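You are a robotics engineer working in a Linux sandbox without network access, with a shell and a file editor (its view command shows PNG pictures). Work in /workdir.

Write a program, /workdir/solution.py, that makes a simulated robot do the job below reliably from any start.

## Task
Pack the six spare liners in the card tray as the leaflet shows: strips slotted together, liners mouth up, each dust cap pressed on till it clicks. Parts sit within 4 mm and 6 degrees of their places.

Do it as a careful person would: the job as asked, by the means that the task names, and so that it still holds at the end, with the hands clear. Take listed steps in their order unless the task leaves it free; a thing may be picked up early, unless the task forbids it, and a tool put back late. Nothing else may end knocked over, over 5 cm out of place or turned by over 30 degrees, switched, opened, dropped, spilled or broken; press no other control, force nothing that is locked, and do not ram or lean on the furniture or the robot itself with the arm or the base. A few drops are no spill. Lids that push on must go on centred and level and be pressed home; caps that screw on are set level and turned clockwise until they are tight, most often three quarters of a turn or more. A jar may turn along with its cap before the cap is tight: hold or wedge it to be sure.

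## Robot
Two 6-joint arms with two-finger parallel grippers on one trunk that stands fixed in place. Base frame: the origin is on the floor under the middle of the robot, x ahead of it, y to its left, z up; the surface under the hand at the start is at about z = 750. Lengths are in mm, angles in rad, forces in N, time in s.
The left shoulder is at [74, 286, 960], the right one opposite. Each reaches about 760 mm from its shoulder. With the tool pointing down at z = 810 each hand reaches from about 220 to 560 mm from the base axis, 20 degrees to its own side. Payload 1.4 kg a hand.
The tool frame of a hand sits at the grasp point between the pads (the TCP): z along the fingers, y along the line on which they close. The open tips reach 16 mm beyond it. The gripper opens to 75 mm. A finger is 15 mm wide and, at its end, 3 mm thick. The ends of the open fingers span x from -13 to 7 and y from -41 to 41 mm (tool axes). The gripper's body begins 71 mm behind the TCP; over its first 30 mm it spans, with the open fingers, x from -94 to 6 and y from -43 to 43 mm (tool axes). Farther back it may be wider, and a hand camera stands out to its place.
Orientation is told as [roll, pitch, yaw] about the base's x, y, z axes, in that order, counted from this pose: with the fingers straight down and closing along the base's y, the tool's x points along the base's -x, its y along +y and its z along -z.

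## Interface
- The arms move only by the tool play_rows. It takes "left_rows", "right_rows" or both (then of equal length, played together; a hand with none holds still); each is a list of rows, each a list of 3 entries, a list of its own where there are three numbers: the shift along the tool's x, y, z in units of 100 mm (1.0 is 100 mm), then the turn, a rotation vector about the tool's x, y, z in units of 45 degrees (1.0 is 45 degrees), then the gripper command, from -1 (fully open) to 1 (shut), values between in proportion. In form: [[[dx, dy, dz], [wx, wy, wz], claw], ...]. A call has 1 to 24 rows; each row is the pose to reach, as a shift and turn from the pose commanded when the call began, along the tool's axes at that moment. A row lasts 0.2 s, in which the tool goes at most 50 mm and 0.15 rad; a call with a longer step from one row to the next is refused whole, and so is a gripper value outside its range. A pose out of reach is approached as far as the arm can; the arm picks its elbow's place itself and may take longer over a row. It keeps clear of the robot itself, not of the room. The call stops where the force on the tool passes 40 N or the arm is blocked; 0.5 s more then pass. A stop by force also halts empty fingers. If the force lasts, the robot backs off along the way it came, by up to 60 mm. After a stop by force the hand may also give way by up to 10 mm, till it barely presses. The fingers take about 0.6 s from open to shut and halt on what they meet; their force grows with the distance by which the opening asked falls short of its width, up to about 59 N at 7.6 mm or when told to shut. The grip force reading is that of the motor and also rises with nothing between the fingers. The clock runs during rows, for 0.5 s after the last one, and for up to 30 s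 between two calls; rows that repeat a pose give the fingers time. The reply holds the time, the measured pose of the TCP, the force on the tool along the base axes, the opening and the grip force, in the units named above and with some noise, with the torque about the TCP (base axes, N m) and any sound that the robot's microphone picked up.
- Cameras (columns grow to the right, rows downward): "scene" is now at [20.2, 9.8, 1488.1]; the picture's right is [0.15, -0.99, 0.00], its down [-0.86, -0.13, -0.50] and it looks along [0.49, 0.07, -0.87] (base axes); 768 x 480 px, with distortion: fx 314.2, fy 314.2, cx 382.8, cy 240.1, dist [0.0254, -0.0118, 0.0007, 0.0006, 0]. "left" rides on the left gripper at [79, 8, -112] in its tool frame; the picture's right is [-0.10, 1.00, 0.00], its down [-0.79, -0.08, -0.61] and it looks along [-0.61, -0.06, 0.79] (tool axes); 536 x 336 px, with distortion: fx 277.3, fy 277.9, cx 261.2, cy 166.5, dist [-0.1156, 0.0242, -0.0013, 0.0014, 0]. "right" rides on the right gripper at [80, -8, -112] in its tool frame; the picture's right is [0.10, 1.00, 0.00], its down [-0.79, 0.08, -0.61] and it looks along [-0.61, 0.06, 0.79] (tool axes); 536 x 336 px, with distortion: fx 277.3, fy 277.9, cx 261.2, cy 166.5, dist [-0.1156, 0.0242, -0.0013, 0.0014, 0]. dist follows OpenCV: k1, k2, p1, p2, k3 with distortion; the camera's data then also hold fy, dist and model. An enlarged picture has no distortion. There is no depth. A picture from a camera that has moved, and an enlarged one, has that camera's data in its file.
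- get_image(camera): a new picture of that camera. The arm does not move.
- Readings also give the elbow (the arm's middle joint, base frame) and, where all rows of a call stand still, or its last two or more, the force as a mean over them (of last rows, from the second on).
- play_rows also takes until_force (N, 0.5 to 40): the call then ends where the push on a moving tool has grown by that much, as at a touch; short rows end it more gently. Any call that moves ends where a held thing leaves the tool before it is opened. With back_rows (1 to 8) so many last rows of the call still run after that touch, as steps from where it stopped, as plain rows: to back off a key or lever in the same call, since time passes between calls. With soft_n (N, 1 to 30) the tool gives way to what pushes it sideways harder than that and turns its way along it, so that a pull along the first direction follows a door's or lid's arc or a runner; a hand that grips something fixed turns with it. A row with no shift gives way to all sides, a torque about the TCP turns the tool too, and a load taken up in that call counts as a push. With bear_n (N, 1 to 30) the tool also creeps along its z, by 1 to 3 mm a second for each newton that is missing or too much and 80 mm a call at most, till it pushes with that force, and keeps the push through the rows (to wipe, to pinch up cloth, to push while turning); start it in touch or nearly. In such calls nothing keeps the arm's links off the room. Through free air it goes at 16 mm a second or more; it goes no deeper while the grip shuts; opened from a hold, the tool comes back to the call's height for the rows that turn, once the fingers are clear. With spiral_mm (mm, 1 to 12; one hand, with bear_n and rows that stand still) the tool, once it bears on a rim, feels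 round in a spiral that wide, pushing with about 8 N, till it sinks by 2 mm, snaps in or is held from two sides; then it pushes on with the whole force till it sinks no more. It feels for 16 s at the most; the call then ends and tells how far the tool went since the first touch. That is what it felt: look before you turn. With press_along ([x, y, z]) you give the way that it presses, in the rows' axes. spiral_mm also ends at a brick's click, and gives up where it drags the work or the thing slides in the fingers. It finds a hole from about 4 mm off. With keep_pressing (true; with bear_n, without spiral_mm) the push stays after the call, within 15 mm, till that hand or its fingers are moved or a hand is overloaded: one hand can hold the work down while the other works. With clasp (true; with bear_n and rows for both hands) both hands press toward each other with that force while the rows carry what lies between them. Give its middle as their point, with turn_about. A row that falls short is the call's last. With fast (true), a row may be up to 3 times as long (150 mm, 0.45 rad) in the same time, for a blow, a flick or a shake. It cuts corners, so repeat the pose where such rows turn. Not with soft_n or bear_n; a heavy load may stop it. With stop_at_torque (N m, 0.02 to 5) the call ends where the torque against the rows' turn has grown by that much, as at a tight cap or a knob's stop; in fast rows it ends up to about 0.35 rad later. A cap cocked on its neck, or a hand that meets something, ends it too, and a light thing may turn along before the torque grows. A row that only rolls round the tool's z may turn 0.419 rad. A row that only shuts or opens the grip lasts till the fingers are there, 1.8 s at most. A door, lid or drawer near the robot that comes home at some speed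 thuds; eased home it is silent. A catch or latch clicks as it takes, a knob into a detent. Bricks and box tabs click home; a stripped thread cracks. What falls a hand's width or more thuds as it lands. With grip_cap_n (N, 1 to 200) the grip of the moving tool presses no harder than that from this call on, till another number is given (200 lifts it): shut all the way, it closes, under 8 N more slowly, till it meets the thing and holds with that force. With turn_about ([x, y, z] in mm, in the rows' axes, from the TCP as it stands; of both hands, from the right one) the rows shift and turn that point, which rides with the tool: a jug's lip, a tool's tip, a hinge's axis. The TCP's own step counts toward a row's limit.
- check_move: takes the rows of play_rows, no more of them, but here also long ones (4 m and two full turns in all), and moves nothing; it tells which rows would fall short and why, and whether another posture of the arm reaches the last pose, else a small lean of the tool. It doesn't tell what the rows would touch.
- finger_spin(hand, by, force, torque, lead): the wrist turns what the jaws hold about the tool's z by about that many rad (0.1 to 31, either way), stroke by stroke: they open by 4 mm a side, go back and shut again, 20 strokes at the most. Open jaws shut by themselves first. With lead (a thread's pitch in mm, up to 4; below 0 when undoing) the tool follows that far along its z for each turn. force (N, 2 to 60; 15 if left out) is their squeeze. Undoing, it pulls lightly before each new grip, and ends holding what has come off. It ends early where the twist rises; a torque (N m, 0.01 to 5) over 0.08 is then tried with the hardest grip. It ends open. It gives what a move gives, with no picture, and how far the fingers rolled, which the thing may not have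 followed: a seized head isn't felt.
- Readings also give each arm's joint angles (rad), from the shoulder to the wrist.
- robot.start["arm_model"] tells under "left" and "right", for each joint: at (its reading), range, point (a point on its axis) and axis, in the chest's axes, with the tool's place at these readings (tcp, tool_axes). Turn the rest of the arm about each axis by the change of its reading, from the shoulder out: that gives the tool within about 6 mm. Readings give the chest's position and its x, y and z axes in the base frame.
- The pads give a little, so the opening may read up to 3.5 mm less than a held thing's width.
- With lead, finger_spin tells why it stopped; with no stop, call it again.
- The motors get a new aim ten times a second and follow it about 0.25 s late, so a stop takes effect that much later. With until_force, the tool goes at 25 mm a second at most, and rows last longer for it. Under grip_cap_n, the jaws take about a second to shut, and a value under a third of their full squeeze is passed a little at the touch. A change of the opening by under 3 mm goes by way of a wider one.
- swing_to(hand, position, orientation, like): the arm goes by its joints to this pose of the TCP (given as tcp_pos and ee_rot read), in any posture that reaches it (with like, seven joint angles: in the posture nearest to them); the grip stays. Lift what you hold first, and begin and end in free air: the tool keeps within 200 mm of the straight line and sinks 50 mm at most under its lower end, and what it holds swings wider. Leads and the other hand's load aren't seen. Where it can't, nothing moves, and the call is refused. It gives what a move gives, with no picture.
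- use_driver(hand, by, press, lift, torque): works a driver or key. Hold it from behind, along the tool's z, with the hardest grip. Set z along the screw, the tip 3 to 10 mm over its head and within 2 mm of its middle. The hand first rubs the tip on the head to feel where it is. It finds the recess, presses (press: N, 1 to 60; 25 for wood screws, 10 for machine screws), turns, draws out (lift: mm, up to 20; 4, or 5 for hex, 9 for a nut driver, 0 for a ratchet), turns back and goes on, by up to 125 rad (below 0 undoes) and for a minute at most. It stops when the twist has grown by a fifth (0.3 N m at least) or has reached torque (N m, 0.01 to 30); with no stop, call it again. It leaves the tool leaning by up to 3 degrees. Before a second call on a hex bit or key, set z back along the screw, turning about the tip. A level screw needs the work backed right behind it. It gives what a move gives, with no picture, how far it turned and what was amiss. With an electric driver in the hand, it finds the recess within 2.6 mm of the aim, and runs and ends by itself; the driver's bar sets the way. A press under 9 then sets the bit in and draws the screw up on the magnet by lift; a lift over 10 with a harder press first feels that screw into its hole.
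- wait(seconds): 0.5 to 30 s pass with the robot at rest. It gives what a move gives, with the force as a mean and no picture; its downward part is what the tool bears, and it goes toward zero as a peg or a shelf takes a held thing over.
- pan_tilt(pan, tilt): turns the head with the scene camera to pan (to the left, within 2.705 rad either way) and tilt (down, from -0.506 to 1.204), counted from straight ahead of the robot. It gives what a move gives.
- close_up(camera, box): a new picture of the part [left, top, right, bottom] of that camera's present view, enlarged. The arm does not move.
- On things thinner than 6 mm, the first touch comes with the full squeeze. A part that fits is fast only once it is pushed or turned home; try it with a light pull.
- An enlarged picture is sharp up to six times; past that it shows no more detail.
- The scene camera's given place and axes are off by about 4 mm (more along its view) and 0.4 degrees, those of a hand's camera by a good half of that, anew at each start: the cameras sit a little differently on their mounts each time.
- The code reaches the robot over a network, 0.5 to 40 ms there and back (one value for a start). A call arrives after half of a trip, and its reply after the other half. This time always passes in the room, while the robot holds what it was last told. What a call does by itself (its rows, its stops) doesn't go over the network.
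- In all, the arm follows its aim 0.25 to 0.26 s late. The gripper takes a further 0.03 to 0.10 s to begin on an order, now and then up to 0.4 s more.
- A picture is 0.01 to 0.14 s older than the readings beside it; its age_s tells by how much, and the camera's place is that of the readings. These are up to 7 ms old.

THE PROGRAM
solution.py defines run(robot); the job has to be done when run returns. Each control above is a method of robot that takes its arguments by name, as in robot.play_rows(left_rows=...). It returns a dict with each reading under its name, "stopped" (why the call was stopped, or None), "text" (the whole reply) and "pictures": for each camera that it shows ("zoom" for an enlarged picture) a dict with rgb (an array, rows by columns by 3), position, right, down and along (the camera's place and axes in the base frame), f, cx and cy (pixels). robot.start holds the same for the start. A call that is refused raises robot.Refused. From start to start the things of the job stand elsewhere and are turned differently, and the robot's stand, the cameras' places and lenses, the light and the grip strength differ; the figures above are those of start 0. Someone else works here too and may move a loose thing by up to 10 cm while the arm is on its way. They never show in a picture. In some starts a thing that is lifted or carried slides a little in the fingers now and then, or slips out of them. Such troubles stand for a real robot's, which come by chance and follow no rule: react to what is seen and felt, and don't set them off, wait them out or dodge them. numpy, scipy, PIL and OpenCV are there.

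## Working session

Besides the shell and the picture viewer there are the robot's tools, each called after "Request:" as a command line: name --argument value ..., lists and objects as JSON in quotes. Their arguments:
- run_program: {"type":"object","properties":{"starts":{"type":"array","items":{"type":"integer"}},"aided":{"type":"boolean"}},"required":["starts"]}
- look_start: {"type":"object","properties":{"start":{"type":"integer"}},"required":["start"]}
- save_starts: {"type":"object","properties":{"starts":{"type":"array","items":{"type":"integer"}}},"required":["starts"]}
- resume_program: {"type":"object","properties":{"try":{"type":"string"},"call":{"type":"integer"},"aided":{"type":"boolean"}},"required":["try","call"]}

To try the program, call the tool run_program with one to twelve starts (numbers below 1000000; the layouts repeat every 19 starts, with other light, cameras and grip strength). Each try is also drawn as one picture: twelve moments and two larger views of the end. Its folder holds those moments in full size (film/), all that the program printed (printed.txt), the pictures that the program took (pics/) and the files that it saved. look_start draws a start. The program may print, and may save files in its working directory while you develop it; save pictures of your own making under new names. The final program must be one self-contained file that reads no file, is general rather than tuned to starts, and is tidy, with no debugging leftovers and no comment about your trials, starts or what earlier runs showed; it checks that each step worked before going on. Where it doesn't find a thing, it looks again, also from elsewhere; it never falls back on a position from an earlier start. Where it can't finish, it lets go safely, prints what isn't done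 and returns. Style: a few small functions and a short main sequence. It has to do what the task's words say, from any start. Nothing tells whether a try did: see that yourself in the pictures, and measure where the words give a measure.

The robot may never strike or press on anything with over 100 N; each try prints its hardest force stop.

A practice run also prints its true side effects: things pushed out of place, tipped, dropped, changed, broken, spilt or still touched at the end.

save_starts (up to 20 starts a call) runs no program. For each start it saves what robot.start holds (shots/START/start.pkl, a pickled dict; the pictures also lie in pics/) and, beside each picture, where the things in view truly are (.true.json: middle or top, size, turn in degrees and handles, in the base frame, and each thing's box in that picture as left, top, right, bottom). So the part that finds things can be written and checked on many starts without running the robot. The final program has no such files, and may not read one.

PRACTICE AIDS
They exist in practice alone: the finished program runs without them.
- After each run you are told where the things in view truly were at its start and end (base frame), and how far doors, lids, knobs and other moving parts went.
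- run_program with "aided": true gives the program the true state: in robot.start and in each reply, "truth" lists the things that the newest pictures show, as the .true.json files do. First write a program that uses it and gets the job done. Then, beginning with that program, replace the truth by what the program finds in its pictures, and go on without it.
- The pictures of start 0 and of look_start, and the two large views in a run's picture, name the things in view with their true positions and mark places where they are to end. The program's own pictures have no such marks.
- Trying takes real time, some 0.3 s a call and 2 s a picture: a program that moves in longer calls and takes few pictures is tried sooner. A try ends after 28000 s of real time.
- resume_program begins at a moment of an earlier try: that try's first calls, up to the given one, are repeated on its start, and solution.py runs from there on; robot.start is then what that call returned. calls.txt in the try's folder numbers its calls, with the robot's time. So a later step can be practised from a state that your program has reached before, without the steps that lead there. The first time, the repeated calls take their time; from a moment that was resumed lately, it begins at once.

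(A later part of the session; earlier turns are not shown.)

Request:
run_program --starts '[251,270,224,225,226,227,228,229,230,231,232,233]'

```text
start 251: the program ran to its end; ended at 1273 s after 641 calls; force stops 0; side effects: none; picture: runs/060_start251/film.png
truly, at the start (base frame, mm): brown card tray middle [511.0, 54.0, 777.0], turned 7.0 degrees; long card strip middle [660.0, -120.0, 789.0], turned -90.0 degrees; short card strip middle [570.0, -120.0, 789.0], turned -90.0 degrees; short card strip middle [615.0, -120.0, 789.0], turned -90.0 degrees; spare glass liner middle [399.0, 220.0, 812.0], turned -1.0 degrees; spare glass liner middle [394.0, 302.0, 812.0], turned -82.0 degrees; spare glass liner middle [534.0, 358.0, 818.0], turned -90.0 degrees; spare glass liner middle [717.0, 403.0, 812.0], turned -147.0 degrees; spare glass liner middle [654.0, 239.0, 812.0], turned -110.0 degrees; spare glass liner middle [431.0, 389.0, 812.0], turned -74.0 degrees; yellow dust cap middle [703.0, 87.0, 758.0], turned 85.0 degrees; yellow dust cap middle [451.0, -90.0, 758.0], turned -95.0 degrees; yellow dust cap middle [469.0, -309.0, 758.0], turned 165.0 degrees; yellow dust cap middle [522.0, 186.0, 758.0], turned 142.0 degrees; yellow dust cap middle [425.0, -155.0, 758.0], turned -155.0 degrees
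truly, at the end (base frame, mm): brown card tray middle [483.0, 62.0, 777.0], turned 6.0 degrees; long card strip middle [484.0, 62.0, 787.0], turned -174.0 degrees; short card strip middle [516.0, 65.0, 787.0], turned -84.0 degrees; short card strip middle [451.0, 59.0, 787.0], turned -84.0 degrees; spare glass liner middle [422.0, 22.0, 816.0], turned 18.0 degrees; spare glass liner middle [413.0, 89.0, 816.0], turned -76.0 degrees; spare glass liner middle [543.0, 101.0, 816.0], turned -130.0 degrees; spare glass liner middle [489.0, 30.0, 816.0], turned 161.0 degrees; spare glass liner middle [551.0, 39.0, 816.0], turned -149.0 degrees; spare glass liner middle [481.0, 94.0, 816.0], turned -84.0 degrees; yellow dust cap middle [422.0, 22.0, 877.0], turned 16.0 degrees; yellow dust cap middle [543.0, 101.0, 877.0], turned -76.0 degrees; yellow dust cap middle [413.0, 89.0, 877.0], turned -144.0 degrees; yellow dust cap middle [551.0, 39.0, 877.0], turned -168.0 degrees; yellow dust cap middle [481.0, 94.0, 877.0], turned -134.0 degrees; yellow dust cap middle [489.0, 30.0, 877.0], turned 26.0 degrees
Setback: the right arm stopped in row 10 (right hand): the arm was blocked; the commanded pose is now the measured one.
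Setback: a cap is not where it was.
The tray is packed.

start 270: the program ran to its end; ended at 1254 s after 629 calls; force stops 0; side effects: none; picture: runs/060_start270/film.png
truly, at the start (base frame, mm): brown card tray middle [511.0, 54.0, 777.0], turned 7.0 degrees; long card strip middle [660.0, -120.0, 789.0], turned -90.0 degrees; short card strip middle [570.0, -120.0, 789.0], turned -90.0 degrees; short card strip middle [615.0, -120.0, 789.0], turned -90.0 degrees; spare glass liner middle [399.0, 220.0, 812.0], turned -1.0 degrees; spare glass liner middle [394.0, 302.0, 812.0], turned -82.0 degrees; spare glass liner middle [534.0, 358.0, 818.0], turned -90.0 degrees; spare glass liner middle [717.0, 403.0, 812.0], turned -147.0 degrees; spare glass liner middle [654.0, 239.0, 812.0], turned -110.0 degrees; spare glass liner middle [430.0, 389.0, 812.0], turned -74.0 degrees; yellow dust cap middle [703.0, 87.0, 758.0], turned 85.0 degrees; yellow dust cap middle [451.0, -90.0, 758.0], turned -95.0 degrees; yellow dust cap middle [469.0, -309.0, 758.0], turned 165.0 degrees; yellow dust cap middle [522.0, 186.0, 758.0], turned 142.0 degrees; yellow dust cap middle [425.0, -155.0, 758.0], turned -155.0 degrees; yellow dust cap middle [546.0, -247.0, 758.0], turned 80.0 degrees
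truly, at the end (base frame, mm): brown card tray middle [497.0, 54.0, 777.0], turned 3.0 degrees; long card strip middle [496.0, 55.0, 787.0], turned -177.0 degrees; short card strip middle [529.0, 56.0, 787.0], turned -87.0 degrees; short card strip middle [464.0, 53.0, 787.0], turned -87.0 degrees; spare glass liner middle [432.0, 18.0, 816.0], turned -104.0 degrees; spare glass liner middle [429.0, 83.0, 816.0], turned -137.0 degrees; spare glass liner middle [496.0, 23.0, 816.0], turned 153.0 degrees; spare glass liner middle [557.0, 90.0, 816.0], turned -174.0 degrees; spare glass liner middle [560.0, 24.0, 816.0], turned -152.0 degrees; spare glass liner middle [495.0, 87.0, 816.0], turned -87.0 degrees; yellow dust cap middle [432.0, 18.0, 877.0], turned 14.0 degrees; yellow dust cap middle [495.0, 87.0, 877.0], turned -48.0 degrees; yellow dust cap middle [429.0, 83.0, 877.0], turned 124.0 degrees; yellow dust cap middle [557.0, 90.0, 877.0], turned -156.0 degrees; yellow dust cap middle [560.0, 24.0, 877.0], turned -108.0 degrees; yellow dust cap middle [496.0, 23.0, 877.0], turned 37.0 degrees
The tray is packed.

start 224: the program ran to its end; ended at 1202 s after 575 calls; force stops 0; side effects: none; picture: runs/060_start224/film.png
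truly, at the start (base frame, mm): brown card tray middle [445.0, 110.0, 777.0], turned -90.0 degrees; long card strip middle [560.0, -170.0, 789.0], turned -90.0 degrees; short card strip middle [470.0, -170.0, 789.0], turned -90.0 degrees; short card strip middle [515.0, -170.0, 789.0], turned -90.0 degrees; spare glass liner middle [441.0, 617.0, 812.0], turned 8.0 degrees; spare glass liner middle [608.0, 251.0, 812.0], turned 74.0 degrees; spare glass liner middle [301.0, 268.0, 779.0], turned 90.0 degrees; spare glass liner middle [677.0, 507.0, 812.0], turned 17.0 degrees; spare glass liner middle [320.0, 406.0, 812.0], turned -85.0 degrees; spare glass liner middle [698.0, 392.0, 812.0], turned -107.0 degrees; yellow dust cap middle [421.0, -64.0, 758.0], turned -119.0 degrees; yellow dust cap middle [319.0, -181.0, 758.0], turned 160.0 degrees; yellow dust cap middle [315.0, -30.0, 758.0], turned 71.0 degrees; yellow dust cap middle [357.0, -294.0, 758.0], turned -3.0 degrees; yellow dust cap middle [573.0, 19.0, 758.0], turned 57.0 degrees; yellow dust cap middle [271.0, 158.0, 758.0], turned 105.0 degrees
truly, at the end (base frame, mm): brown card tray middle [432.0, 106.0, 777.0], turned -90.0 degrees; long card strip middle [432.0, 106.0, 787.0], turned -90.0 degrees; short card strip middle [432.0, 138.0, 787.0], turned -180.0 degrees; short card strip middle [432.0, 74.0, 787.0], turned -180.0 degrees; spare glass liner middle [464.0, 173.0, 816.0], turned -119.0 degrees; spare glass liner middle [461.0, 108.0, 816.0], turned 15.0 degrees; spare glass liner middle [398.0, 172.0, 816.0], turned -67.0 degrees; spare glass liner middle [400.0, 40.0, 816.0], turned -43.0 degrees; spare glass liner middle [397.0, 108.0, 816.0], turned -100.0 degrees; spare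 glass liner middle [465.0, 40.0, 816.0], turned -166.0 degrees; yellow dust cap middle [461.0, 108.0, 877.0], turned -74.0 degrees; yellow dust cap middle [397.0, 108.0, 877.0], turned -96.0 degrees; yellow dust cap middle [398.0, 172.0, 877.0], turned 101.0 degrees; yellow dust cap middle [465.0, 40.0, 877.0], turned -18.0 degrees; yellow dust cap middle [400.0, 40.0, 877.0], turned 160.0 degrees; yellow dust cap middle [464.0, 173.0, 877.0], turned 17.0 degrees
The tray is packed.

start 225: the program ran to its end; ended at 1308 s after 608 calls; force stops 0; side effects: none; picture: runs/060_start225/film.png
truly, at the start (base frame, mm): brown card tray middle [439.0, -92.0, 777.0], turned 2.0 degrees; long card strip middle [560.0, -320.0, 789.0], turned -90.0 degrees; short card strip middle [470.0, -320.0, 789.0], turned -90.0 degrees; short card strip middle [515.0, -320.0, 789.0], turned -90.0 degrees; spare glass liner middle [603.0, 73.0, 812.0], turned -85.0 degrees; spare glass liner middle [453.0, 408.0, 812.0], turned 170.0 degrees; spare glass liner middle [304.0, 185.0, 812.0], turned -159.0 degrees; spare glass liner middle [621.0, 354.0, 812.0], turned -67.0 degrees; spare glass liner middle [317.0, 338.0, 812.0], turned -46.0 degrees; spare glass liner middle [455.0, 36.0, 812.0], turned -161.0 degrees; yellow dust cap middle [481.0, -462.0, 758.0], turned -143.0 degrees; yellow dust cap middle [331.0, -210.0, 758.0], turned -91.0 degrees; yellow dust cap middle [267.0, -177.0, 758.0], turned 53.0 degrees; yellow dust cap middle [305.0, 64.0, 758.0], turned -24.0 degrees; yellow dust cap middle [291.0, -69.0, 758.0], turned 17.0 degrees; yellow dust cap middle [347.0, -498.0, 758.0], turned -146.0 degrees
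truly, at the end (base frame, mm): brown card tray middle [411.0, -87.0, 777.0], turned -4.0 degrees; long card strip middle [411.0, -88.0, 787.0], turned -4.0 degrees; short card strip middle [443.0, -89.0, 787.0], turned 86.0 degrees; short card strip middle [379.0, -85.0, 787.0], turned 86.0 degrees; spare glass liner middle [347.0, -51.0, 816.0], turned -81.0 degrees; spare glass liner middle [409.0, -118.0, 816.0], turned 165.0 degrees; spare glass liner middle [342.0, -118.0, 816.0], turned 48.0 degrees; spare glass liner middle [476.0, -125.0, 816.0], turned -162.0 degrees; spare glass liner middle [411.0, -56.0, 816.0], turned -173.0 degrees; spare glass liner middle [476.0, -59.0, 816.0], turned 166.0 degrees; yellow dust cap middle [342.0, -118.0, 877.0], turned 26.0 degrees; yellow dust cap middle [476.0, -125.0, 877.0], turned -65.0 degrees; yellow dust cap middle [409.0, -118.0, 877.0], turned -130.0 degrees; yellow dust cap middle [411.0, -56.0, 877.0], turned 151.0 degrees; yellow dust cap middle [476.0, -59.0, 877.0], turned -92.0 degrees; yellow dust cap middle [347.0, -51.0, 877.0], turned 61.0 degrees
Setback: the left arm stopped in row 9 (left hand): the held thing left the tool; the commanded pose is now the measured one.
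solution.py:440: RuntimeWarning: overflow encountered in multiply
  self._edge_maps[i] = np.minimum(cv2.distanceTransform(other.astype(np.uint8), cv2.DIST_L2, 3) * 4, 255)
Setback: a cap is not where it was.
The tray is packed.

start 226: the program ran to its end; ended at 1728 s after 844 calls; force stops 0; side effects: none; picture: runs/060_start226/film.png
truly, at the start (base frame, mm): brown card tray middle [493.0, 74.0, 777.0], turned -15.0 degrees; long card strip middle [560.0, -220.0, 789.0], turned -90.0 degrees; short card strip middle [470.0, -220.0, 789.0], turned -90.0 degrees; short card strip middle [515.0, -220.0, 789.0], turned -90.0 degrees; spare glass liner middle [312.0, 150.0, 812.0], turned 129.0 degrees; spare glass liner middle [322.0, 328.0, 812.0], turned 49.0 degrees; spare glass liner middle [609.0, 487.0, 812.0], turned 29.0 degrees; spare glass liner middle [641.0, 387.0, 812.0], turned -5.0 degrees; spare glass liner middle [504.0, 564.0, 779.0], turned 178.0 degrees; spare glass liner middle [516.0, 258.0, 818.0], turned -90.0 degrees; yellow dust cap middle [348.0, -276.0, 758.0], turned 91.0 degrees; yellow dust cap middle [394.0, -58.0, 758.0], turned 177.0 degrees; yellow dust cap middle [282.0, 68.0, 758.0], turned -8.0 degrees; yellow dust cap middle [378.0, -376.0, 758.0], turned 152.0 degrees; yellow dust cap middle [635.0, -112.0, 758.0], turned 57.0 degrees; yellow dust cap middle [473.0, -77.0, 758.0], turned -35.0 degrees
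truly, at the end (base frame, mm): brown card tray middle [488.0, 65.0, 777.0], turned -16.0 degrees; long card strip middle [488.0, 65.0, 787.0], turned 164.0 degrees; short card strip middle [520.0, 56.0, 787.0], turned -106.0 degrees; short card strip middle [457.0, 73.0, 787.0], turned -106.0 degrees; spare glass liner middle [417.0, 53.0, 816.0], turned 129.0 degrees; spare glass liner middle [496.0, 96.0, 816.0], turned 65.0 degrees; spare glass liner middle [560.0, 79.0, 816.0], turned -30.0 degrees; spare glass liner middle [543.0, 16.0, 816.0], turned -80.0 degrees; spare glass liner middle [434.0, 113.0, 816.0], turned -7.0 degrees; spare glass liner middle [478.0, 34.0, 816.0], turned -91.0 degrees; yellow dust cap middle [434.0, 113.0, 877.0], turned -180.0 degrees; yellow dust cap middle [496.0, 96.0, 877.0], turned -154.0 degrees; yellow dust cap middle [560.0, 79.0, 877.0], turned 96.0 degrees; yellow dust cap middle [478.0, 34.0, 877.0], turned 165.0 degrees; yellow dust cap middle [417.0, 53.0, 877.0], turned 7.0 degrees; yellow dust cap middle [543.0, 16.0, 877.0], turned -114.0 degrees
Setback: a cap is not where it was.
Setback: a cap does not click on.
Setback: a cap does not click on.
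The tray is packed.

start 227: the program ran to its end; ended at 1348 s after 666 calls; force stops 0; side effects: none; picture: runs/060_start227/film.png
truly, at the start (base frame, mm): brown card tray middle [516.0, 82.0, 777.0], turned -135.0 degrees; long card strip middle [610.0, -220.0, 789.0], turned -90.0 degrees; short card strip middle [520.0, -220.0, 789.0], turned -90.0 degrees; short card strip middle [565.0, -220.0, 789.0], turned -90.0 degrees; spare glass liner middle [529.0, 546.0, 812.0], turned -72.0 degrees; spare glass liner middle [678.0, 458.0, 812.0], turned 35.0 degrees; spare glass liner middle [484.0, 258.0, 818.0], turned -90.0 degrees; spare glass liner middle [357.0, 416.0, 779.0], turned 84.0 degrees; spare glass liner middle [338.0, 182.0, 812.0], turned -170.0 degrees; spare glass liner middle [344.0, 344.0, 812.0], turned -8.0 degrees; yellow dust cap middle [305.0, -165.0, 758.0], turned 161.0 degrees; yellow dust cap middle [406.0, -142.0, 758.0], turned -45.0 degrees; yellow dust cap middle [523.0, -80.0, 758.0], turned -87.0 degrees; yellow dust cap middle [327.0, -31.0, 758.0], turned -99.0 degrees; yellow dust cap middle [364.0, -245.0, 758.0], turned 95.0 degrees; yellow dust cap middle [353.0, 65.0, 758.0], turned -173.0 degrees
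truly, at the end (base frame, mm): brown card tray middle [508.0, 75.0, 777.0], turned -130.0 degrees; long card strip middle [508.0, 75.0, 787.0], turned -130.0 degrees; short card strip middle [529.0, 100.0, 787.0], turned 140.0 degrees; short card strip middle [487.0, 50.0, 787.0], turned 140.0 degrees; spare glass liner middle [574.0, 103.0, 816.0], turned -143.0 degrees; spare glass liner middle [490.0, 5.0, 816.0], turned -68.0 degrees; spare glass liner middle [529.0, 55.0, 816.0], turned -48.0 degrees; spare glass liner middle [439.0, 44.0, 816.0], turned 88.0 degrees; spare glass liner middle [481.0, 94.0, 816.0], turned -92.0 degrees; spare glass liner middle [522.0, 145.0, 816.0], turned -48.0 degrees; yellow dust cap middle [481.0, 94.0, 877.0], turned 106.0 degrees; yellow dust cap middle [529.0, 55.0, 877.0], turned -24.0 degrees; yellow dust cap middle [439.0, 44.0, 877.0], turned -117.0 degrees; yellow dust cap middle [574.0, 103.0, 877.0], turned -65.0 degrees; yellow dust cap middle [490.0, 5.0, 877.0], turned 161.0 degrees; yellow dust cap middle [522.0, 145.0, 877.0], turned -154.0 degrees
The tray is packed.

start 228: the program ran to its end; ended at 1084 s after 530 calls; force stops 0; side effects: none; picture: runs/060_start228/film.png
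truly, at the start (base frame, mm): brown card tray middle [430.0, -77.0, 777.0], turned -62.0 degrees; long card strip middle [560.0, -320.0, 789.0], turned -90.0 degrees; short card strip middle [470.0, -320.0, 789.0], turned -90.0 degrees; short card strip middle [515.0, -320.0, 789.0], turned -90.0 degrees; spare glass liner middle [683.0, 171.0, 812.0], turned 131.0 degrees; spare glass liner middle [544.0, 430.0, 812.0], turned -168.0 degrees; spare glass liner middle [360.0, 129.0, 812.0], turned 77.0 degrees; spare glass liner middle [618.0, 257.0, 812.0], turned -85.0 degrees; spare glass liner middle [359.0, 420.0, 812.0], turned -69.0 degrees; spare glass liner middle [327.0, 286.0, 812.0], turned -132.0 degrees; yellow dust cap middle [520.0, -475.0, 758.0], turned 81.0 degrees; yellow dust cap middle [624.0, -239.0, 758.0], turned 176.0 degrees; yellow dust cap middle [319.0, -395.0, 758.0], turned -61.0 degrees; yellow dust cap middle [334.0, -307.0, 758.0], turned -24.0 degrees; yellow dust cap middle [259.0, -210.0, 758.0], turned -65.0 degrees
truly, at the end (base frame, mm): brown card tray middle [405.0, -88.0, 777.0], turned -67.0 degrees; long card strip middle [405.0, -88.0, 787.0], turned 113.0 degrees; short card strip middle [392.0, -58.0, 787.0], turned -157.0 degrees; short card strip middle [418.0, -118.0, 787.0], turned 23.0 degrees; spare glass liner middle [434.0, -78.0, 816.0], turned 124.0 degrees; spare glass liner middle [373.0, -100.0, 816.0], turned 97.0 degrees; spare glass liner middle [401.0, -159.0, 816.0], turned -50.0 degrees; spare glass liner middle [459.0, -137.0, 816.0], turned -108.0 degrees; spare glass liner middle [406.0, -16.0, 816.0], turned -122.0 degrees; spare glass liner middle [347.0, -42.0, 816.0], turned 129.0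 degrees; yellow dust cap middle [459.0, -137.0, 877.0], turned 60.0 degrees; yellow dust cap middle [373.0, -100.0, 877.0], turned -31.0 degrees; yellow dust cap middle [401.0, -159.0, 877.0], turned 168.0 degrees; yellow dust cap middle [406.0, -16.0, 877.0], turned -128.0 degrees; yellow dust cap middle [434.0, -78.0, 877.0], turned 44.0 degrees; yellow dust cap middle [347.0, -42.0, 877.0], turned 108.0 degrees
The tray is packed.

start 229: the program ran to its end; ended at 1661 s after 823 calls; force stops 0; side effects: none; picture: runs/060_start229/film.png
truly, at the start (base frame, mm): brown card tray middle [491.0, 127.0, 777.0], turned -94.0 degrees; long card strip middle [610.0, -170.0, 789.0], turned -90.0 degrees; short card strip middle [520.0, -170.0, 789.0], turned -90.0 degrees; short card strip middle [565.0, -170.0, 789.0], turned -90.0 degrees; spare glass liner middle [334.0, 475.0, 812.0], turned -110.0 degrees; spare glass liner middle [350.0, 207.0, 812.0], turned 101.0 degrees; spare glass liner middle [625.0, 174.0, 812.0], turned 31.0 degrees; spare glass liner middle [481.0, 581.0, 812.0], turned 33.0 degrees; spare glass liner middle [681.0, 335.0, 812.0], turned -14.0 degrees; spare glass liner middle [383.0, 329.0, 812.0], turned -143.0 degrees; yellow dust cap middle [556.0, -36.0, 758.0], turned 6.0 degrees; yellow dust cap middle [350.0, 115.0, 758.0], turned 0.0 degrees; yellow dust cap middle [438.0, -349.0, 758.0], turned 0.0 degrees; yellow dust cap middle [617.0, 94.0, 758.0], turned 173.0 degrees; yellow dust cap middle [332.0, -188.0, 758.0], turned -33.0 degrees; yellow dust cap middle [351.0, -62.0, 758.0], turned -65.0 degrees
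truly, at the end (base frame, mm): brown card tray middle [478.0, 125.0, 777.0], turned -95.0 degrees; long card strip middle [478.0, 126.0, 787.0], turned -95.0 degrees; short card strip middle [481.0, 158.0, 787.0], turned 175.0 degrees; short card strip middle [475.0, 93.0, 787.0], turned 175.0 degrees; spare glass liner middle [450.0, 194.0, 816.0], turned 97.0 degrees; spare glass liner middle [443.0, 130.0, 816.0], turned 144.0 degrees; spare glass liner middle [514.0, 185.0, 816.0], turned 44.0 degrees; spare glass liner middle [509.0, 121.0, 816.0], turned -24.0 degrees; spare glass liner middle [505.0, 58.0, 816.0], turned -63.0 degrees; spare glass liner middle [439.0, 64.0, 816.0], turned -157.0 degrees; yellow dust cap middle [505.0, 58.0, 877.0], turned 121.0 degrees; yellow dust cap middle [509.0, 121.0, 877.0], turned -109.0 degrees; yellow dust cap middle [439.0, 64.0, 877.0], turned 40.0 degrees; yellow dust cap middle [450.0, 194.0, 877.0], turned 74.0 degrees; yellow dust cap middle [443.0, 130.0, 877.0], turned 112.0 degrees; yellow dust cap middle [514.0, 185.0, 877.0], turned -71.0 degrees
Setback: a cap is not where it was.
Setback: a pose is out of the right arm's reach.
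Setback: a cap does not click on.
The tray is packed.

start 230: the program ran to its end; ended at 1420 s after 713 calls; force stops 0; side effects: none; picture: runs/060_start230/film.png
truly, at the start (base frame, mm): brown card tray middle [544.0, 88.0, 777.0], turned -100.0 degrees; long card strip middle [610.0, -170.0, 789.0], turned -90.0 degrees; short card strip middle [520.0, -170.0, 789.0], turned -90.0 degrees; short card strip middle [565.0, -170.0, 789.0], turned -90.0 degrees; spare glass liner middle [337.0, 311.0, 812.0], turned -23.0 degrees; spare glass liner middle [633.0, 370.0, 813.0], turned -150.0 degrees; spare glass liner middle [368.0, 141.0, 812.0], turned -41.0 degrees; spare glass liner middle [532.0, 546.0, 813.0], turned 129.0 degrees; spare glass liner middle [367.0, 413.0, 812.0], turned -169.0 degrees; spare glass liner middle [375.0, 225.0, 778.0], turned -84.0 degrees; yellow dust cap middle [352.0, 0.0, 758.0], turned -156.0 degrees; yellow dust cap middle [368.0, -231.0, 758.0], turned 160.0 degrees; yellow dust cap middle [363.0, -74.0, 758.0], turned -167.0 degrees; yellow dust cap middle [506.0, -284.0, 758.0], turned -28.0 degrees; yellow dust cap middle [688.0, -217.0, 758.0], turned -164.0 degrees; yellow dust cap middle [305.0, -152.0, 758.0], turned 83.0 degrees
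truly, at the end (base frame, mm): brown card tray middle [529.0, 88.0, 777.0], turned -100.0 degrees; long card strip middle [529.0, 88.0, 787.0], turned -100.0 degrees; short card strip middle [534.0, 120.0, 787.0], turned 170.0 degrees; short card strip middle [523.0, 55.0, 787.0], turned 170.0 degrees; spare glass liner middle [496.0, 93.0, 816.0], turned -14.0 degrees; spare glass liner middle [550.0, 18.0, 816.0], turned 145.0 degrees; spare glass liner middle [572.0, 144.0, 816.0], turned -48.0 degrees; spare glass liner middle [560.0, 82.0, 816.0], turned 58.0 degrees; spare glass liner middle [483.0, 27.0, 816.0], turned 178.0 degrees; spare glass liner middle [507.0, 157.0, 816.0], turned -157.0 degrees; yellow dust cap middle [507.0, 157.0, 877.0], turned -120.0 degrees; yellow dust cap middle [496.0, 93.0, 877.0], turned -150.0 degrees; yellow dust cap middle [572.0, 144.0, 877.0], turned -160.0 degrees; yellow dust cap middle [483.0, 27.0, 877.0], turned 81.0 degrees; yellow dust cap middle [550.0, 18.0, 877.0], turned -130.0 degrees; yellow dust cap middle [560.0, 82.0, 877.0], turned 147.0 degrees
The tray is packed.

start 231: the program ran to its end; ended at 1069 s after 519 calls; force stops 0; side effects: none; picture: runs/060_start231/film.png
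truly, at the start (base frame, mm): brown card tray middle [446.0, 33.0, 777.0], turned -89.0 degrees; long card strip middle [560.0, -220.0, 789.0], turned -90.0 degrees; short card strip middle [470.0, -220.0, 789.0], turned -90.0 degrees; short card strip middle [515.0, -220.0, 789.0], turned -90.0 degrees; spare glass liner middle [291.0, 37.0, 812.0], turned 177.0 degrees; spare glass liner middle [302.0, 342.0, 812.0], turned -174.0 degrees; spare glass liner middle [318.0, 224.0, 812.0], turned -145.0 degrees; spare glass liner middle [698.0, 388.0, 812.0], turned -136.0 degrees; spare glass liner middle [586.0, 70.0, 812.0], turned -116.0 degrees; yellow dust cap middle [267.0, -46.0, 758.0], turned -11.0 degrees; yellow dust cap middle [447.0, -374.0, 758.0], turned 19.0 degrees; yellow dust cap middle [333.0, -240.0, 758.0], turned -100.0 degrees; yellow dust cap middle [594.0, -74.0, 758.0], turned -48.0 degrees; yellow dust cap middle [307.0, -124.0, 758.0], turned 64.0 degrees; yellow dust cap middle [316.0, -307.0, 758.0], turned -159.0 degrees
truly, at the end (base frame, mm): brown card tray middle [428.0, 41.0, 777.0], turned -97.0 degrees; long card strip middle [428.0, 41.0, 787.0], turned -97.0 degrees; short card strip middle [432.0, 73.0, 787.0], turned 173.0 degrees; short card strip middle [424.0, 8.0, 787.0], turned 173.0 degrees; spare glass liner middle [398.0, 43.0, 816.0], turned 19.0 degrees; spare glass liner middle [404.0, 111.0, 816.0], turned -115.0 degrees; spare glass liner middle [468.0, 103.0, 816.0], turned -166.0 degrees; spare glass liner middle [385.0, -18.0, 816.0], turned 103.0 degrees; spare glass liner middle [452.0, -28.0, 816.0], turned 155.0 degrees; spare glass liner middle [458.0, 38.0, 816.0], turned -138.0 degrees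; yellow dust cap middle [404.0, 111.0, 877.0], turned 101.0 degrees; yellow dust cap middle [452.0, -28.0, 877.0], turned 162.0 degrees; yellow dust cap middle [398.0, 43.0, 877.0], turned -93.0 degrees; yellow dust cap middle [385.0, -18.0, 877.0], turned -24.0 degrees; yellow dust cap middle [468.0, 103.0, 877.0], turned -33.0 degrees; yellow dust cap middle [458.0, 38.0, 877.0], turned -46.0 degrees
The tray is packed.

start 232: the program ran to its end; ended at 1481 s after 744 calls; force stops 1, the hardest at 40 N; side effects: none; picture: runs/060_start232/film.png
truly, at the start (base frame, mm): brown card tray middle [511.0, 54.0, 777.0], turned 7.0 degrees; long card strip middle [660.0, -120.0, 789.0], turned -90.0 degrees; short card strip middle [570.0, -120.0, 789.0], turned -90.0 degrees; short card strip middle [615.0, -120.0, 789.0], turned -90.0 degrees; spare glass liner middle [399.0, 220.0, 812.0], turned -1.0 degrees; spare glass liner middle [394.0, 302.0, 812.0], turned -82.0 degrees; spare glass liner middle [534.0, 358.0, 818.0], turned -90.0 degrees; spare glass liner middle [717.0, 403.0, 812.0], turned -147.0 degrees; spare glass liner middle [654.0, 239.0, 812.0], turned -110.0 degrees; spare glass liner middle [430.0, 389.0, 812.0], turned -74.0 degrees; yellow dust cap middle [703.0, 87.0, 758.0], turned 85.0 degrees; yellow dust cap middle [451.0, -90.0, 758.0], turned -95.0 degrees; yellow dust cap middle [469.0, -309.0, 758.0], turned 165.0 degrees; yellow dust cap middle [522.0, 186.0, 758.0], turned 142.0 degrees; yellow dust cap middle [425.0, -155.0, 758.0], turned -155.0 degrees; yellow dust cap middle [546.0, -247.0, 758.0], turned 80.0 degrees
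truly, at the end (base frame, mm): brown card tray middle [498.0, 53.0, 777.0], turned 5.0 degrees; long card strip middle [498.0, 53.0, 787.0], turned -175.0 degrees; short card strip middle [531.0, 56.0, 787.0], turned -85.0 degrees; short card strip middle [466.0, 50.0, 787.0], turned -85.0 degrees; spare glass liner middle [437.0, 14.0, 816.0], turned 19.0 degrees; spare glass liner middle [432.0, 80.0, 816.0], turned 139.0 degrees; spare glass liner middle [503.0, 18.0, 816.0], turned -86.0 degrees; spare glass liner middle [563.0, 93.0, 816.0], turned -159.0 degrees; spare glass liner middle [566.0, 23.0, 816.0], turned -149.0 degrees; spare glass liner middle [494.0, 85.0, 816.0], turned -117.0 degrees; yellow dust cap middle [437.0, 14.0, 877.0], turned 142.0 degrees; yellow dust cap middle [566.0, 23.0, 877.0], turned -134.0 degrees; yellow dust cap middle [432.0, 80.0, 877.0], turned -160.0 degrees; yellow dust cap middle [494.0, 85.0, 877.0], turned 117.0 degrees; yellow dust cap middle [563.0, 93.0, 877.0], turned -112.0 degrees; yellow dust cap middle [503.0, 18.0, 877.0], turned 87.0 degrees
Setback: a pose is out of the right arm's reach.
Setback: a pose is out of the right arm's reach.
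Setback: a pose is out of the right arm's reach.
Setback: a pose is out of the right arm's reach.
Setback: the right arm stopped in row 9 (right hand): the force on the tool passed its limit at 40 N (the readings are from after the stop); the commanded pose is now the measured one.
Setback: the left arm stopped in row 8 (left hand): the held thing left the tool; the commanded pose is now the measured one.
Setback: a cap is not where it was.
The tray is packed.

start 233: the program ran to its end; ended at 1198 s after 576 calls; force stops 0; side effects: none; picture: runs/060_start233/film.png
truly, at the start (base frame, mm): brown card tray middle [457.0, 80.0, 777.0], turned 79.0 degrees; long card strip middle [560.0, -220.0, 789.0], turned -90.0 degrees; short card strip middle [470.0, -220.0, 789.0], turned -90.0 degrees; short card strip middle [515.0, -220.0, 789.0], turned -90.0 degrees; spare glass liner middle [328.0, 435.0, 812.0], turned 3.0 degrees; spare glass liner middle [301.0, 162.0, 812.0], turned 111.0 degrees; spare glass liner middle [279.0, 77.0, 812.0], turned 179.0 degrees; spare glass liner middle [296.0, 247.0, 812.0], turned -171.0 degrees; spare glass liner middle [625.0, 369.0, 812.0], turned 66.0 degrees; spare glass liner middle [630.0, 248.0, 805.0], turned 163.0 degrees; yellow dust cap middle [407.0, -108.0, 758.0], turned -90.0 degrees; yellow dust cap middle [392.0, -353.0, 758.0], turned 17.0 degrees; yellow dust cap middle [274.0, -243.0, 758.0], turned -55.0 degrees; yellow dust cap middle [540.0, -389.0, 758.0], turned -78.0 degrees; yellow dust cap middle [338.0, -107.0, 758.0], turned 160.0 degrees; yellow dust cap middle [351.0, -231.0, 758.0], turned -46.0 degrees
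truly, at the end (base frame, mm): brown card tray middle [447.0, 75.0, 777.0], turned 78.0 degrees; long card strip middle [447.0, 76.0, 787.0], turned -102.0 degrees; short card strip middle [454.0, 107.0, 787.0], turned 168.0 degrees; short card strip middle [441.0, 44.0, 787.0], turned 168.0 degrees; spare glass liner middle [477.0, 69.0, 816.0], turned -39.0 degrees; spare glass liner middle [492.0, 134.0, 816.0], turned 148.0 degrees; spare glass liner middle [416.0, 81.0, 816.0], turned -117.0 degrees; spare glass liner middle [402.0, 18.0, 816.0], turned 155.0 degrees; spare glass liner middle [465.0, 6.0, 816.0], turned -31.0 degrees; spare glass liner middle [432.0, 145.0, 816.0], turned 110.0 degrees; yellow dust cap middle [492.0, 134.0, 877.0], turned 3.0 degrees; yellow dust cap middle [465.0, 6.0, 877.0], turned 50.0 degrees; yellow dust cap middle [402.0, 18.0, 877.0], turned 128.0 degrees; yellow dust cap middle [477.0, 69.0, 877.0], turned -30.0 degrees; yellow dust cap middle [432.0, 145.0, 877.0], turned 60.0 degrees; yellow dust cap middle [416.0, 81.0, 877.0], turned 47.0 degrees
The tray is packed.
```

```bash
cd /workdir && ls runs/060_start232 | head -20; ls runs/060_start232/film | head -30; sed -n 432,446p solution.py
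```

```text
calls.txt
film
film.png
pics
printed.txt
solution.py
00_0s.png
01_49s.png
02_101s.png
03_147s.png
04_239s.png
05_335s.png
06_511s.png
07_701s.png
08_871s.png
09_1029s.png
10_1269s.png
11_1481s.png
            gx, gy = (np.take_along_axis(d, best, -1)[..., 0] for d in (dx, dy))
            sign = np.where(gx * dx[..., 0] + gy * dy[..., 0] < 0, -1000, 1000)
            floor = max(70, 2200 * np.median(np.hypot(gx, gy)))
            edge = cv2.Canny((gx * sign).astype(np.int16), (gy * sign).astype(np.int16), floor, 1.8 * floor, L2gradient=True)
            bins = np.arctan2(gy * sign, gx * sign) * EDGE_BINS / (2 * np.pi)
            self._edge_maps = np.empty((EDGE_BINS,) + edge.shape, np.uint8)
            for i in range(EDGE_BINS):
                other = (edge == 0) | (np.abs((bins - i + EDGE_BINS / 2) % EDGE_BINS - EDGE_BINS / 2) > 1)
                self._edge_maps[i] = np.minimum(cv2.distanceTransform(other.astype(np.uint8), cv2.DIST_L2, 3) * 4, 255)
        return self._edge_maps

    def edge_gaps(self, pixels, normals, signed):
        """The distance from each pixel to an edge that runs the expected way."""
        maps = self.edge_maps()
        u = np.clip(pixels[..., 0] + 0.5, 0, maps.shape[2] - 1).astype(int)
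```

View /workdir/runs/060_start232/film.png

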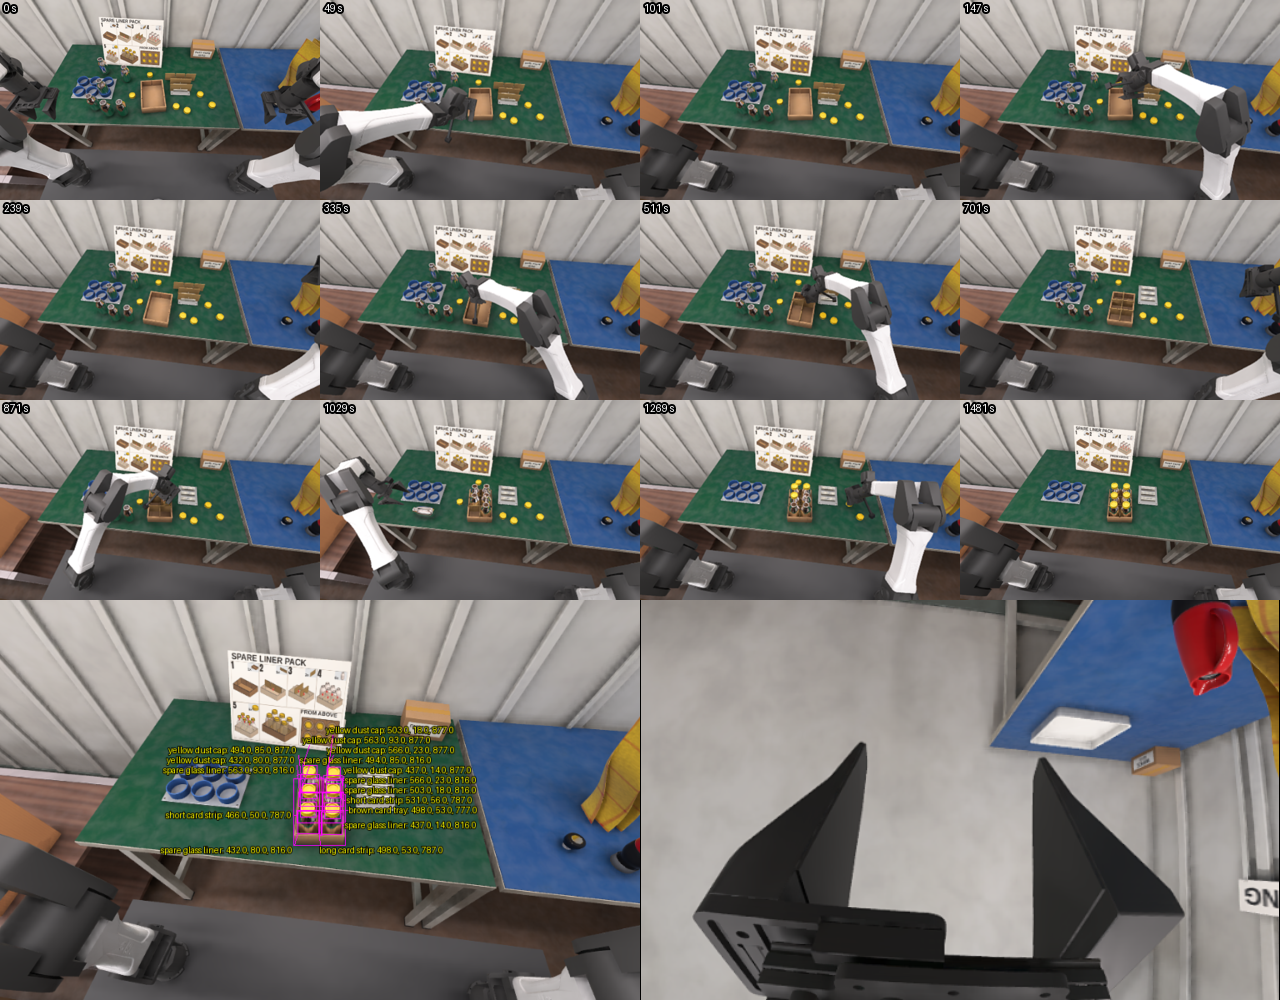

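```bash
cd /workdir && cat > end060.py <<'EOF'
import numpy as np
D={
251:((483,62,6),[(484,62,-174),(516,65,-84),(451,59,-84)],[(422,22),(413,89),(543,101),(489,30),(551,39),(481,94)],(511,54,7)),
270:((497,54,3),[(496,55,-177),(529,56,-87),(464,53,-87)],[(432,18),(429,83),(496,23),(557,90),(560,24),(495,87)],(511,54,7)),
224:((432,106,-90),[(432,106,-90),(432,138,-180),(432,74,-180)],[(464,173),(461,108),(398,172),(400,40),(397,108),(465,40)],(445,110,-90)),
225:((411,-87,-4),[(411,-88,-4),(443,-89,86),(379,-85,86)],[(347,-51),(409,-118),(342,-118),(476,-125),(411,-56),(476,-59)],(439,-92,2)),
226:((488,65,-16),[(488,65,164),(520,56,-106),(457,73,-106)],[(417,53),(496,96),(560,79),(543,16),(434,113),(478,34)],(493,74,-15)),
227:((508,75,-130),[(508,75,-130),(529,100,140),(487,50,140)],[(574,103),(490,5),(529,55),(439,44),(481,94),(522,145)],(516,82,-135)),
228:((405,-88,-67),[(405,-88,113),(392,-58,-157),(418,-118,23)],[(434,-78),(373,-100),(401,-159),(459,-137),(406,-16),(347,-42)],(430,-77,-62)),
229:((478,125,-95),[(478,126,-95),(481,158,175),(475,93,175)],[(450,194),(443,130),(514,185),(509,121),(505,58),(439,64)],(491,127,-94)),
230:((529,88,-100),[(529,88,-100),(534,120,170),(523,55,170)],[(496,93),(550,18),(572,144),(560,82),(483,27),(507,157)],(544,88,-100)),
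231:((428,41,-97),[(428,41,-97),(432,73,173),(424,8,173)],[(398,43),(404,111),(468,103),(385,-18),(452,-28),(458,38)],(446,33,-89)),
232:((498,53,5),[(498,53,-175),(531,56,-85),(466,50,-85)],[(437,14),(432,80),(503,18),(563,93),(566,23),(494,85)],(511,54,7)),
233:((447,75,78),[(447,76,-102),(454,107,168),(441,44,168)],[(477,69),(492,134),(416,81),(402,18),(465,6),(432,145)],(457,80,79)),
}
cells=np.array([(x,y) for x in(-65,0,65) for y in(-32.5,32.5)])
for s,(t,st,li,t0) in D.items():
    a=np.radians(t[2]);R=np.array([[np.cos(a),-np.sin(a)],[np.sin(a),np.cos(a)]])
    c=np.mean([t[:2],st[0][:2],np.mean([st[1][:2],st[2][:2]],0),np.mean([st[1][:2],st[2][:2]],0)],0)
    L=(np.array(li)-c)@R
    k=np.linalg.norm(L[:,None]-cells,axis=2).argmin(1)
    o=L-cells[k]
    S=(np.array(st)[:,:2]-c)@R
    so=[np.linalg.norm(S[0])]+[np.hypot(abs(p[0])-32.5,p[1]) for p in S[1:]]
    print(s,'cells',len(set(k)),'liners',np.round(np.linalg.norm(o,axis=1),1),'worst',np.round(o[np.linalg.norm(o,axis=1).argmax()],1),'strips',np.round(so,1),'tray moved',round(np.hypot(t[0]-t0[0],t[1]-t0[1])),t[2]-t0[2])
EOF
python3 end060.py; grep -n -i "cell\|LINER_R\|LINER =\|^LINER\|^TRAY\|^STRIP" solution.py | head -70
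```

```text
251 cells 6 liners [0.9 2.9 1.8 2.1 2.6 1. ] worst [-2.3  1.7] strips [0.5 0.4 0.4] tray moved 29 -1
270 cells 6 liners [1.4 1.  2.4 2.7 3.4 0.2] worst [-3.2 -1.3] strips [0.7 0.2 0.2] tray moved 14 -4
224 cells 6 liners [2.1 4.  1.8 1.1 3.2 1.1] worst [-2.  -3.5] strips [0.  0.5 0.5] tray moved 14 0
225 cells 6 liners [1.6 1.7 3.4 2.6 2.6 2.1] worst [-1.7 -3. ] strips [0.7 0.7 0.4] tray moved 28 -6
226 cells 6 liners [1.6 1.2 1.  1.3 1.2 1.4] worst [-0.3  1.6] strips [0.4 0.5 0.7] tray moved 10 -1
227 cells 6 liners [1.1 1.3 4.  3.1 2.8 3. ] worst [ 1.8 -3.6] strips [0.  0.2 0.2] tray moved 11 5
228 cells 6 liners [2.9 2.2 1.6 2.3 3.6 2.9] worst [-0.9 -3.4] strips [0.  0.3 0.3] tray moved 27 -5
229 cells 6 liners [1.6 3.1 3.2 2.2 0.3 1. ] worst [ 2.6 -1.8] strips [0.5 0.2 0.2] tray moved 13 -1
230 cells 6 liners [0.8 0.5 2.1 0.8 3.4 1.1] worst [ 2.8 -2. ] strips [0.4 0.5 0.8] tray moved 15 0
231 cells 6 liners [2.8 1.8 1.7 3.3 0.4 2.6] worst [-1.4 -3. ] strips [0.2 0.  0.5] tray moved 20 -8
232 cells 6 liners [1.2 1.4 3.2 3.4 3.3 1.5] worst [3.  1.7] strips [0.2 0.4 0.2] tray moved 13 -2
233 cells 6 liners [2.1 1.8 1.4 0.7 1.  3.1] worst [-0.2 -3.1] strips [0.6 0.3 0.6] tray moved 11 -1
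138:LINER_HEIGHT, LINER_WEIGHT = 125.0, 2.3
140:STRIP_HEIGHT, TRAY_HEIGHT, CARD, CELL = 66.0, 54.0, 3.0, 65.0
143:STRIP_LENGTH = {"long strip": 200.0, "short strip": 135.0}
243:    for out, along, inner, half, grooves in ((X, Y, 96, 63.5, [0]), (Y, X, 63.5, 96, [-CELL / 2, CELL / 2])):
1069:STRIP_SLANTS = np.array([(0, 0, 0), (3, 0, 0.6), (5, 0, 1), (5, 2, 2), (5, 4, 4), (5, 6, 6),
1080:    spots = (0, -CELL, CELL) if strip.kind == "long strip" else (-30, 30)
1109:    walls = np.array([shift(x, 67.5, 53) for x in (-CELL, 0, CELL)] + [shift(100, y, 53) @ turn(Z, 90 * DEG) for y in (-32, 32)])
1189:CELLS = [shift(x * CELL, y * CELL / 2, CARD) for x in (-1, 0, 1) for y in (-1, 1)]
1192:         "short strip": [shift(x * CELL / 2, 0, CARD) @ turn(Z, 90 * DEG) for x in (1, -1)],
1193:         "liner": CELLS,
1194:         "cap": [at @ CAPPED for at in CELLS]}
1200:class Cell:
1345:            if length(origin(self.tray.pose @ np.array(CELLS)) - raised).min() > 35 and self.is_new(liner):
1358:        """How far each capped liner stands off the middle of its cell, along the tray's axes."""
1441:def arms_for(cell, thing):
1442:    return [arm for arm in cell.arms if arm.held is thing] or cell.arms
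1445:def direct_carry(cell, thing, place, others):
1446:    return cheapest(plan_carry(arm, thing, others, place @ turn(Z, SPINS)) for arm in arms_for(cell, thing))
1449:def free_spots(cell, others, count):
1454:    spots, chosen = spots[order[(room[order] > 50) & (cell.inset(spots[order]) > 60)]], []
1461:def slides_freely(cell, thing, goal):
1465:    others = cell.fixed + cell.loose if thing is cell.tray else cell.things(but=thing)
1466:    rooms = np.array([room_around(way, spheres[:, 3], [other]) for other in others] + [cell.inset(way).min(1) - 20])
1470:def tray_goal(cell):
1472:    step = as_step(inverse(cell.tray_home) @ cell.tray.pose)
1474:    return between(cell.tray_home, cell.tray.pose, 0.3 / excess) if excess > 1 else cell.tray.pose
1477:def filled_tray(cell):
1479:    return [Thing("tray", tray_goal(cell))] + [Thing("liner", tray_goal(cell) @ seat) for seat in CELLS]
1482:def staged_carry(cell, thing, place, later=()):
1487:    others, stops = cell.things(but=thing), []
1488:    for spot in free_spots(cell, [*others, *later], 8):
1489:        onward = direct_carry(cell, Thing(thing.kind, shift(spot)), place, [*others, *later]).cost
1492:    plans = [plan_carry(arm, thing, others, poses, costs) for arm in arms_for(cell, thing)]
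1493:    for arm in arms_for(cell, thing):
1499:def strip_carry(cell, strip, place):
1501:    plans, others = [], cell.things(but=strip)
1502:    for arm, stance in itertools.product(arms_for(cell, strip), place @ BOTH_WAYS):
1509:def choose_carry(cell, things, place):
1515:        return cheapest(strip_carry(cell, strip, place) for strip in things)
1516:    best = min((direct_carry(cell, thing, place, cell.things(but=thing)) for thing in things), key=urgency)
1518:        staged = staged_carry(cell, thing, place)
1524:def pick_cost(cell, thing, others):
1525:    return min(usable_grips(arm, thing, others).cost.min(initial=np.inf) for arm in cell.arms)
1528:def plan_reseat(cell, cap):
1530:    others, way = [thing for thing in cell.things() if length(origin(thing.pose - cap.pose)[:2]) > 10], HANDLING["liner"]
1534:    return cheapest(Carry(cost, arm, cap, inverse(CAPPED) @ grip, grip) for arm in cell.arms
1538:def plan_slide(cell, cap):
1544:    others, back, plans = cell.things(but=cap), shift(0, 0, -HANDLING["cap"].back), []
1548:        onward = pick_cost(cell, Thing("cap", goal), others) if slides_freely(cell, cap, goal) else np.inf
1549:        for arm in cell.arms if onward < np.inf else []:
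1556:def plan_drag(cell, goal):
1559:    for arm in (arm for arm in cell.arms if not arm.held):
1560:        grips = usable_grips(arm, cell.tray, cell.things(but=cell.tray))
1562:            stages = np.vstack([between(cell.tray.pose, goal, np.linspace(0.2, 1, 5)) @ grip, [goal @ grip @ shift(0, 0, -way.back)]])
1563:            cost += awkwardness(arm, stages[:, None], cell.fixed + cell.loose, way.release, 20)[0]
1564:            plans.append(Carry(cost, arm, cell.tray, grip, grip, goal))
1568:def drag_away_from(cell, cap, enough):
1570:    goals = [shift(carry(turn(Z, bearing), distance * X)) @ cell.tray.pose for distance in (40, 70) for bearing in SPINS[::2]]
1571:    for goal in [cell.tray.pose] + goals:
1572:        if slides_freely(cell, cell.tray, goal) and pick_cost(cell, cap, cell.fixed + [Thing("tray", goal)]) < enough:
1573:            return NO_CARRY if goal is cell.tray.pose else plan_drag(cell, goal)
1577:def drag_for_strips(cell):
1580:    goals = shift(x, y, 0) @ cell.tray.pose @ turn(Z, yaw)
1582:    arm = cell.arms[int(cell.holder.pose[1, 3] < 0)]
1583:    jobs = [(seat @ BOTH_WAYS[:, None], strip_grips(Thing(kind, seat), STRIP_SLANTS[:1])) for kind in STRIP_LENGTH for seat in cell.free_seats(kind)]
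1591:    for i in itertools.islice((i for i in np.argsort(least) if slides_freely(cell, cell.tray, goals[i])), 60):
1594:        others = cell.fixed + [thing for thing in cell.loose if thing.kind != "long strip"] + [Thing("tray", goals[i])]
1597:            plan = plan_drag(cell, goals[i]) if effort[i] else Carry(0)
1604:def approach(cell, plan, opening, back):
1608:    cell.travel(arm, arm.reach(plan.thing.pose @ plan.closing @ shift(0, 0, -back)))
```

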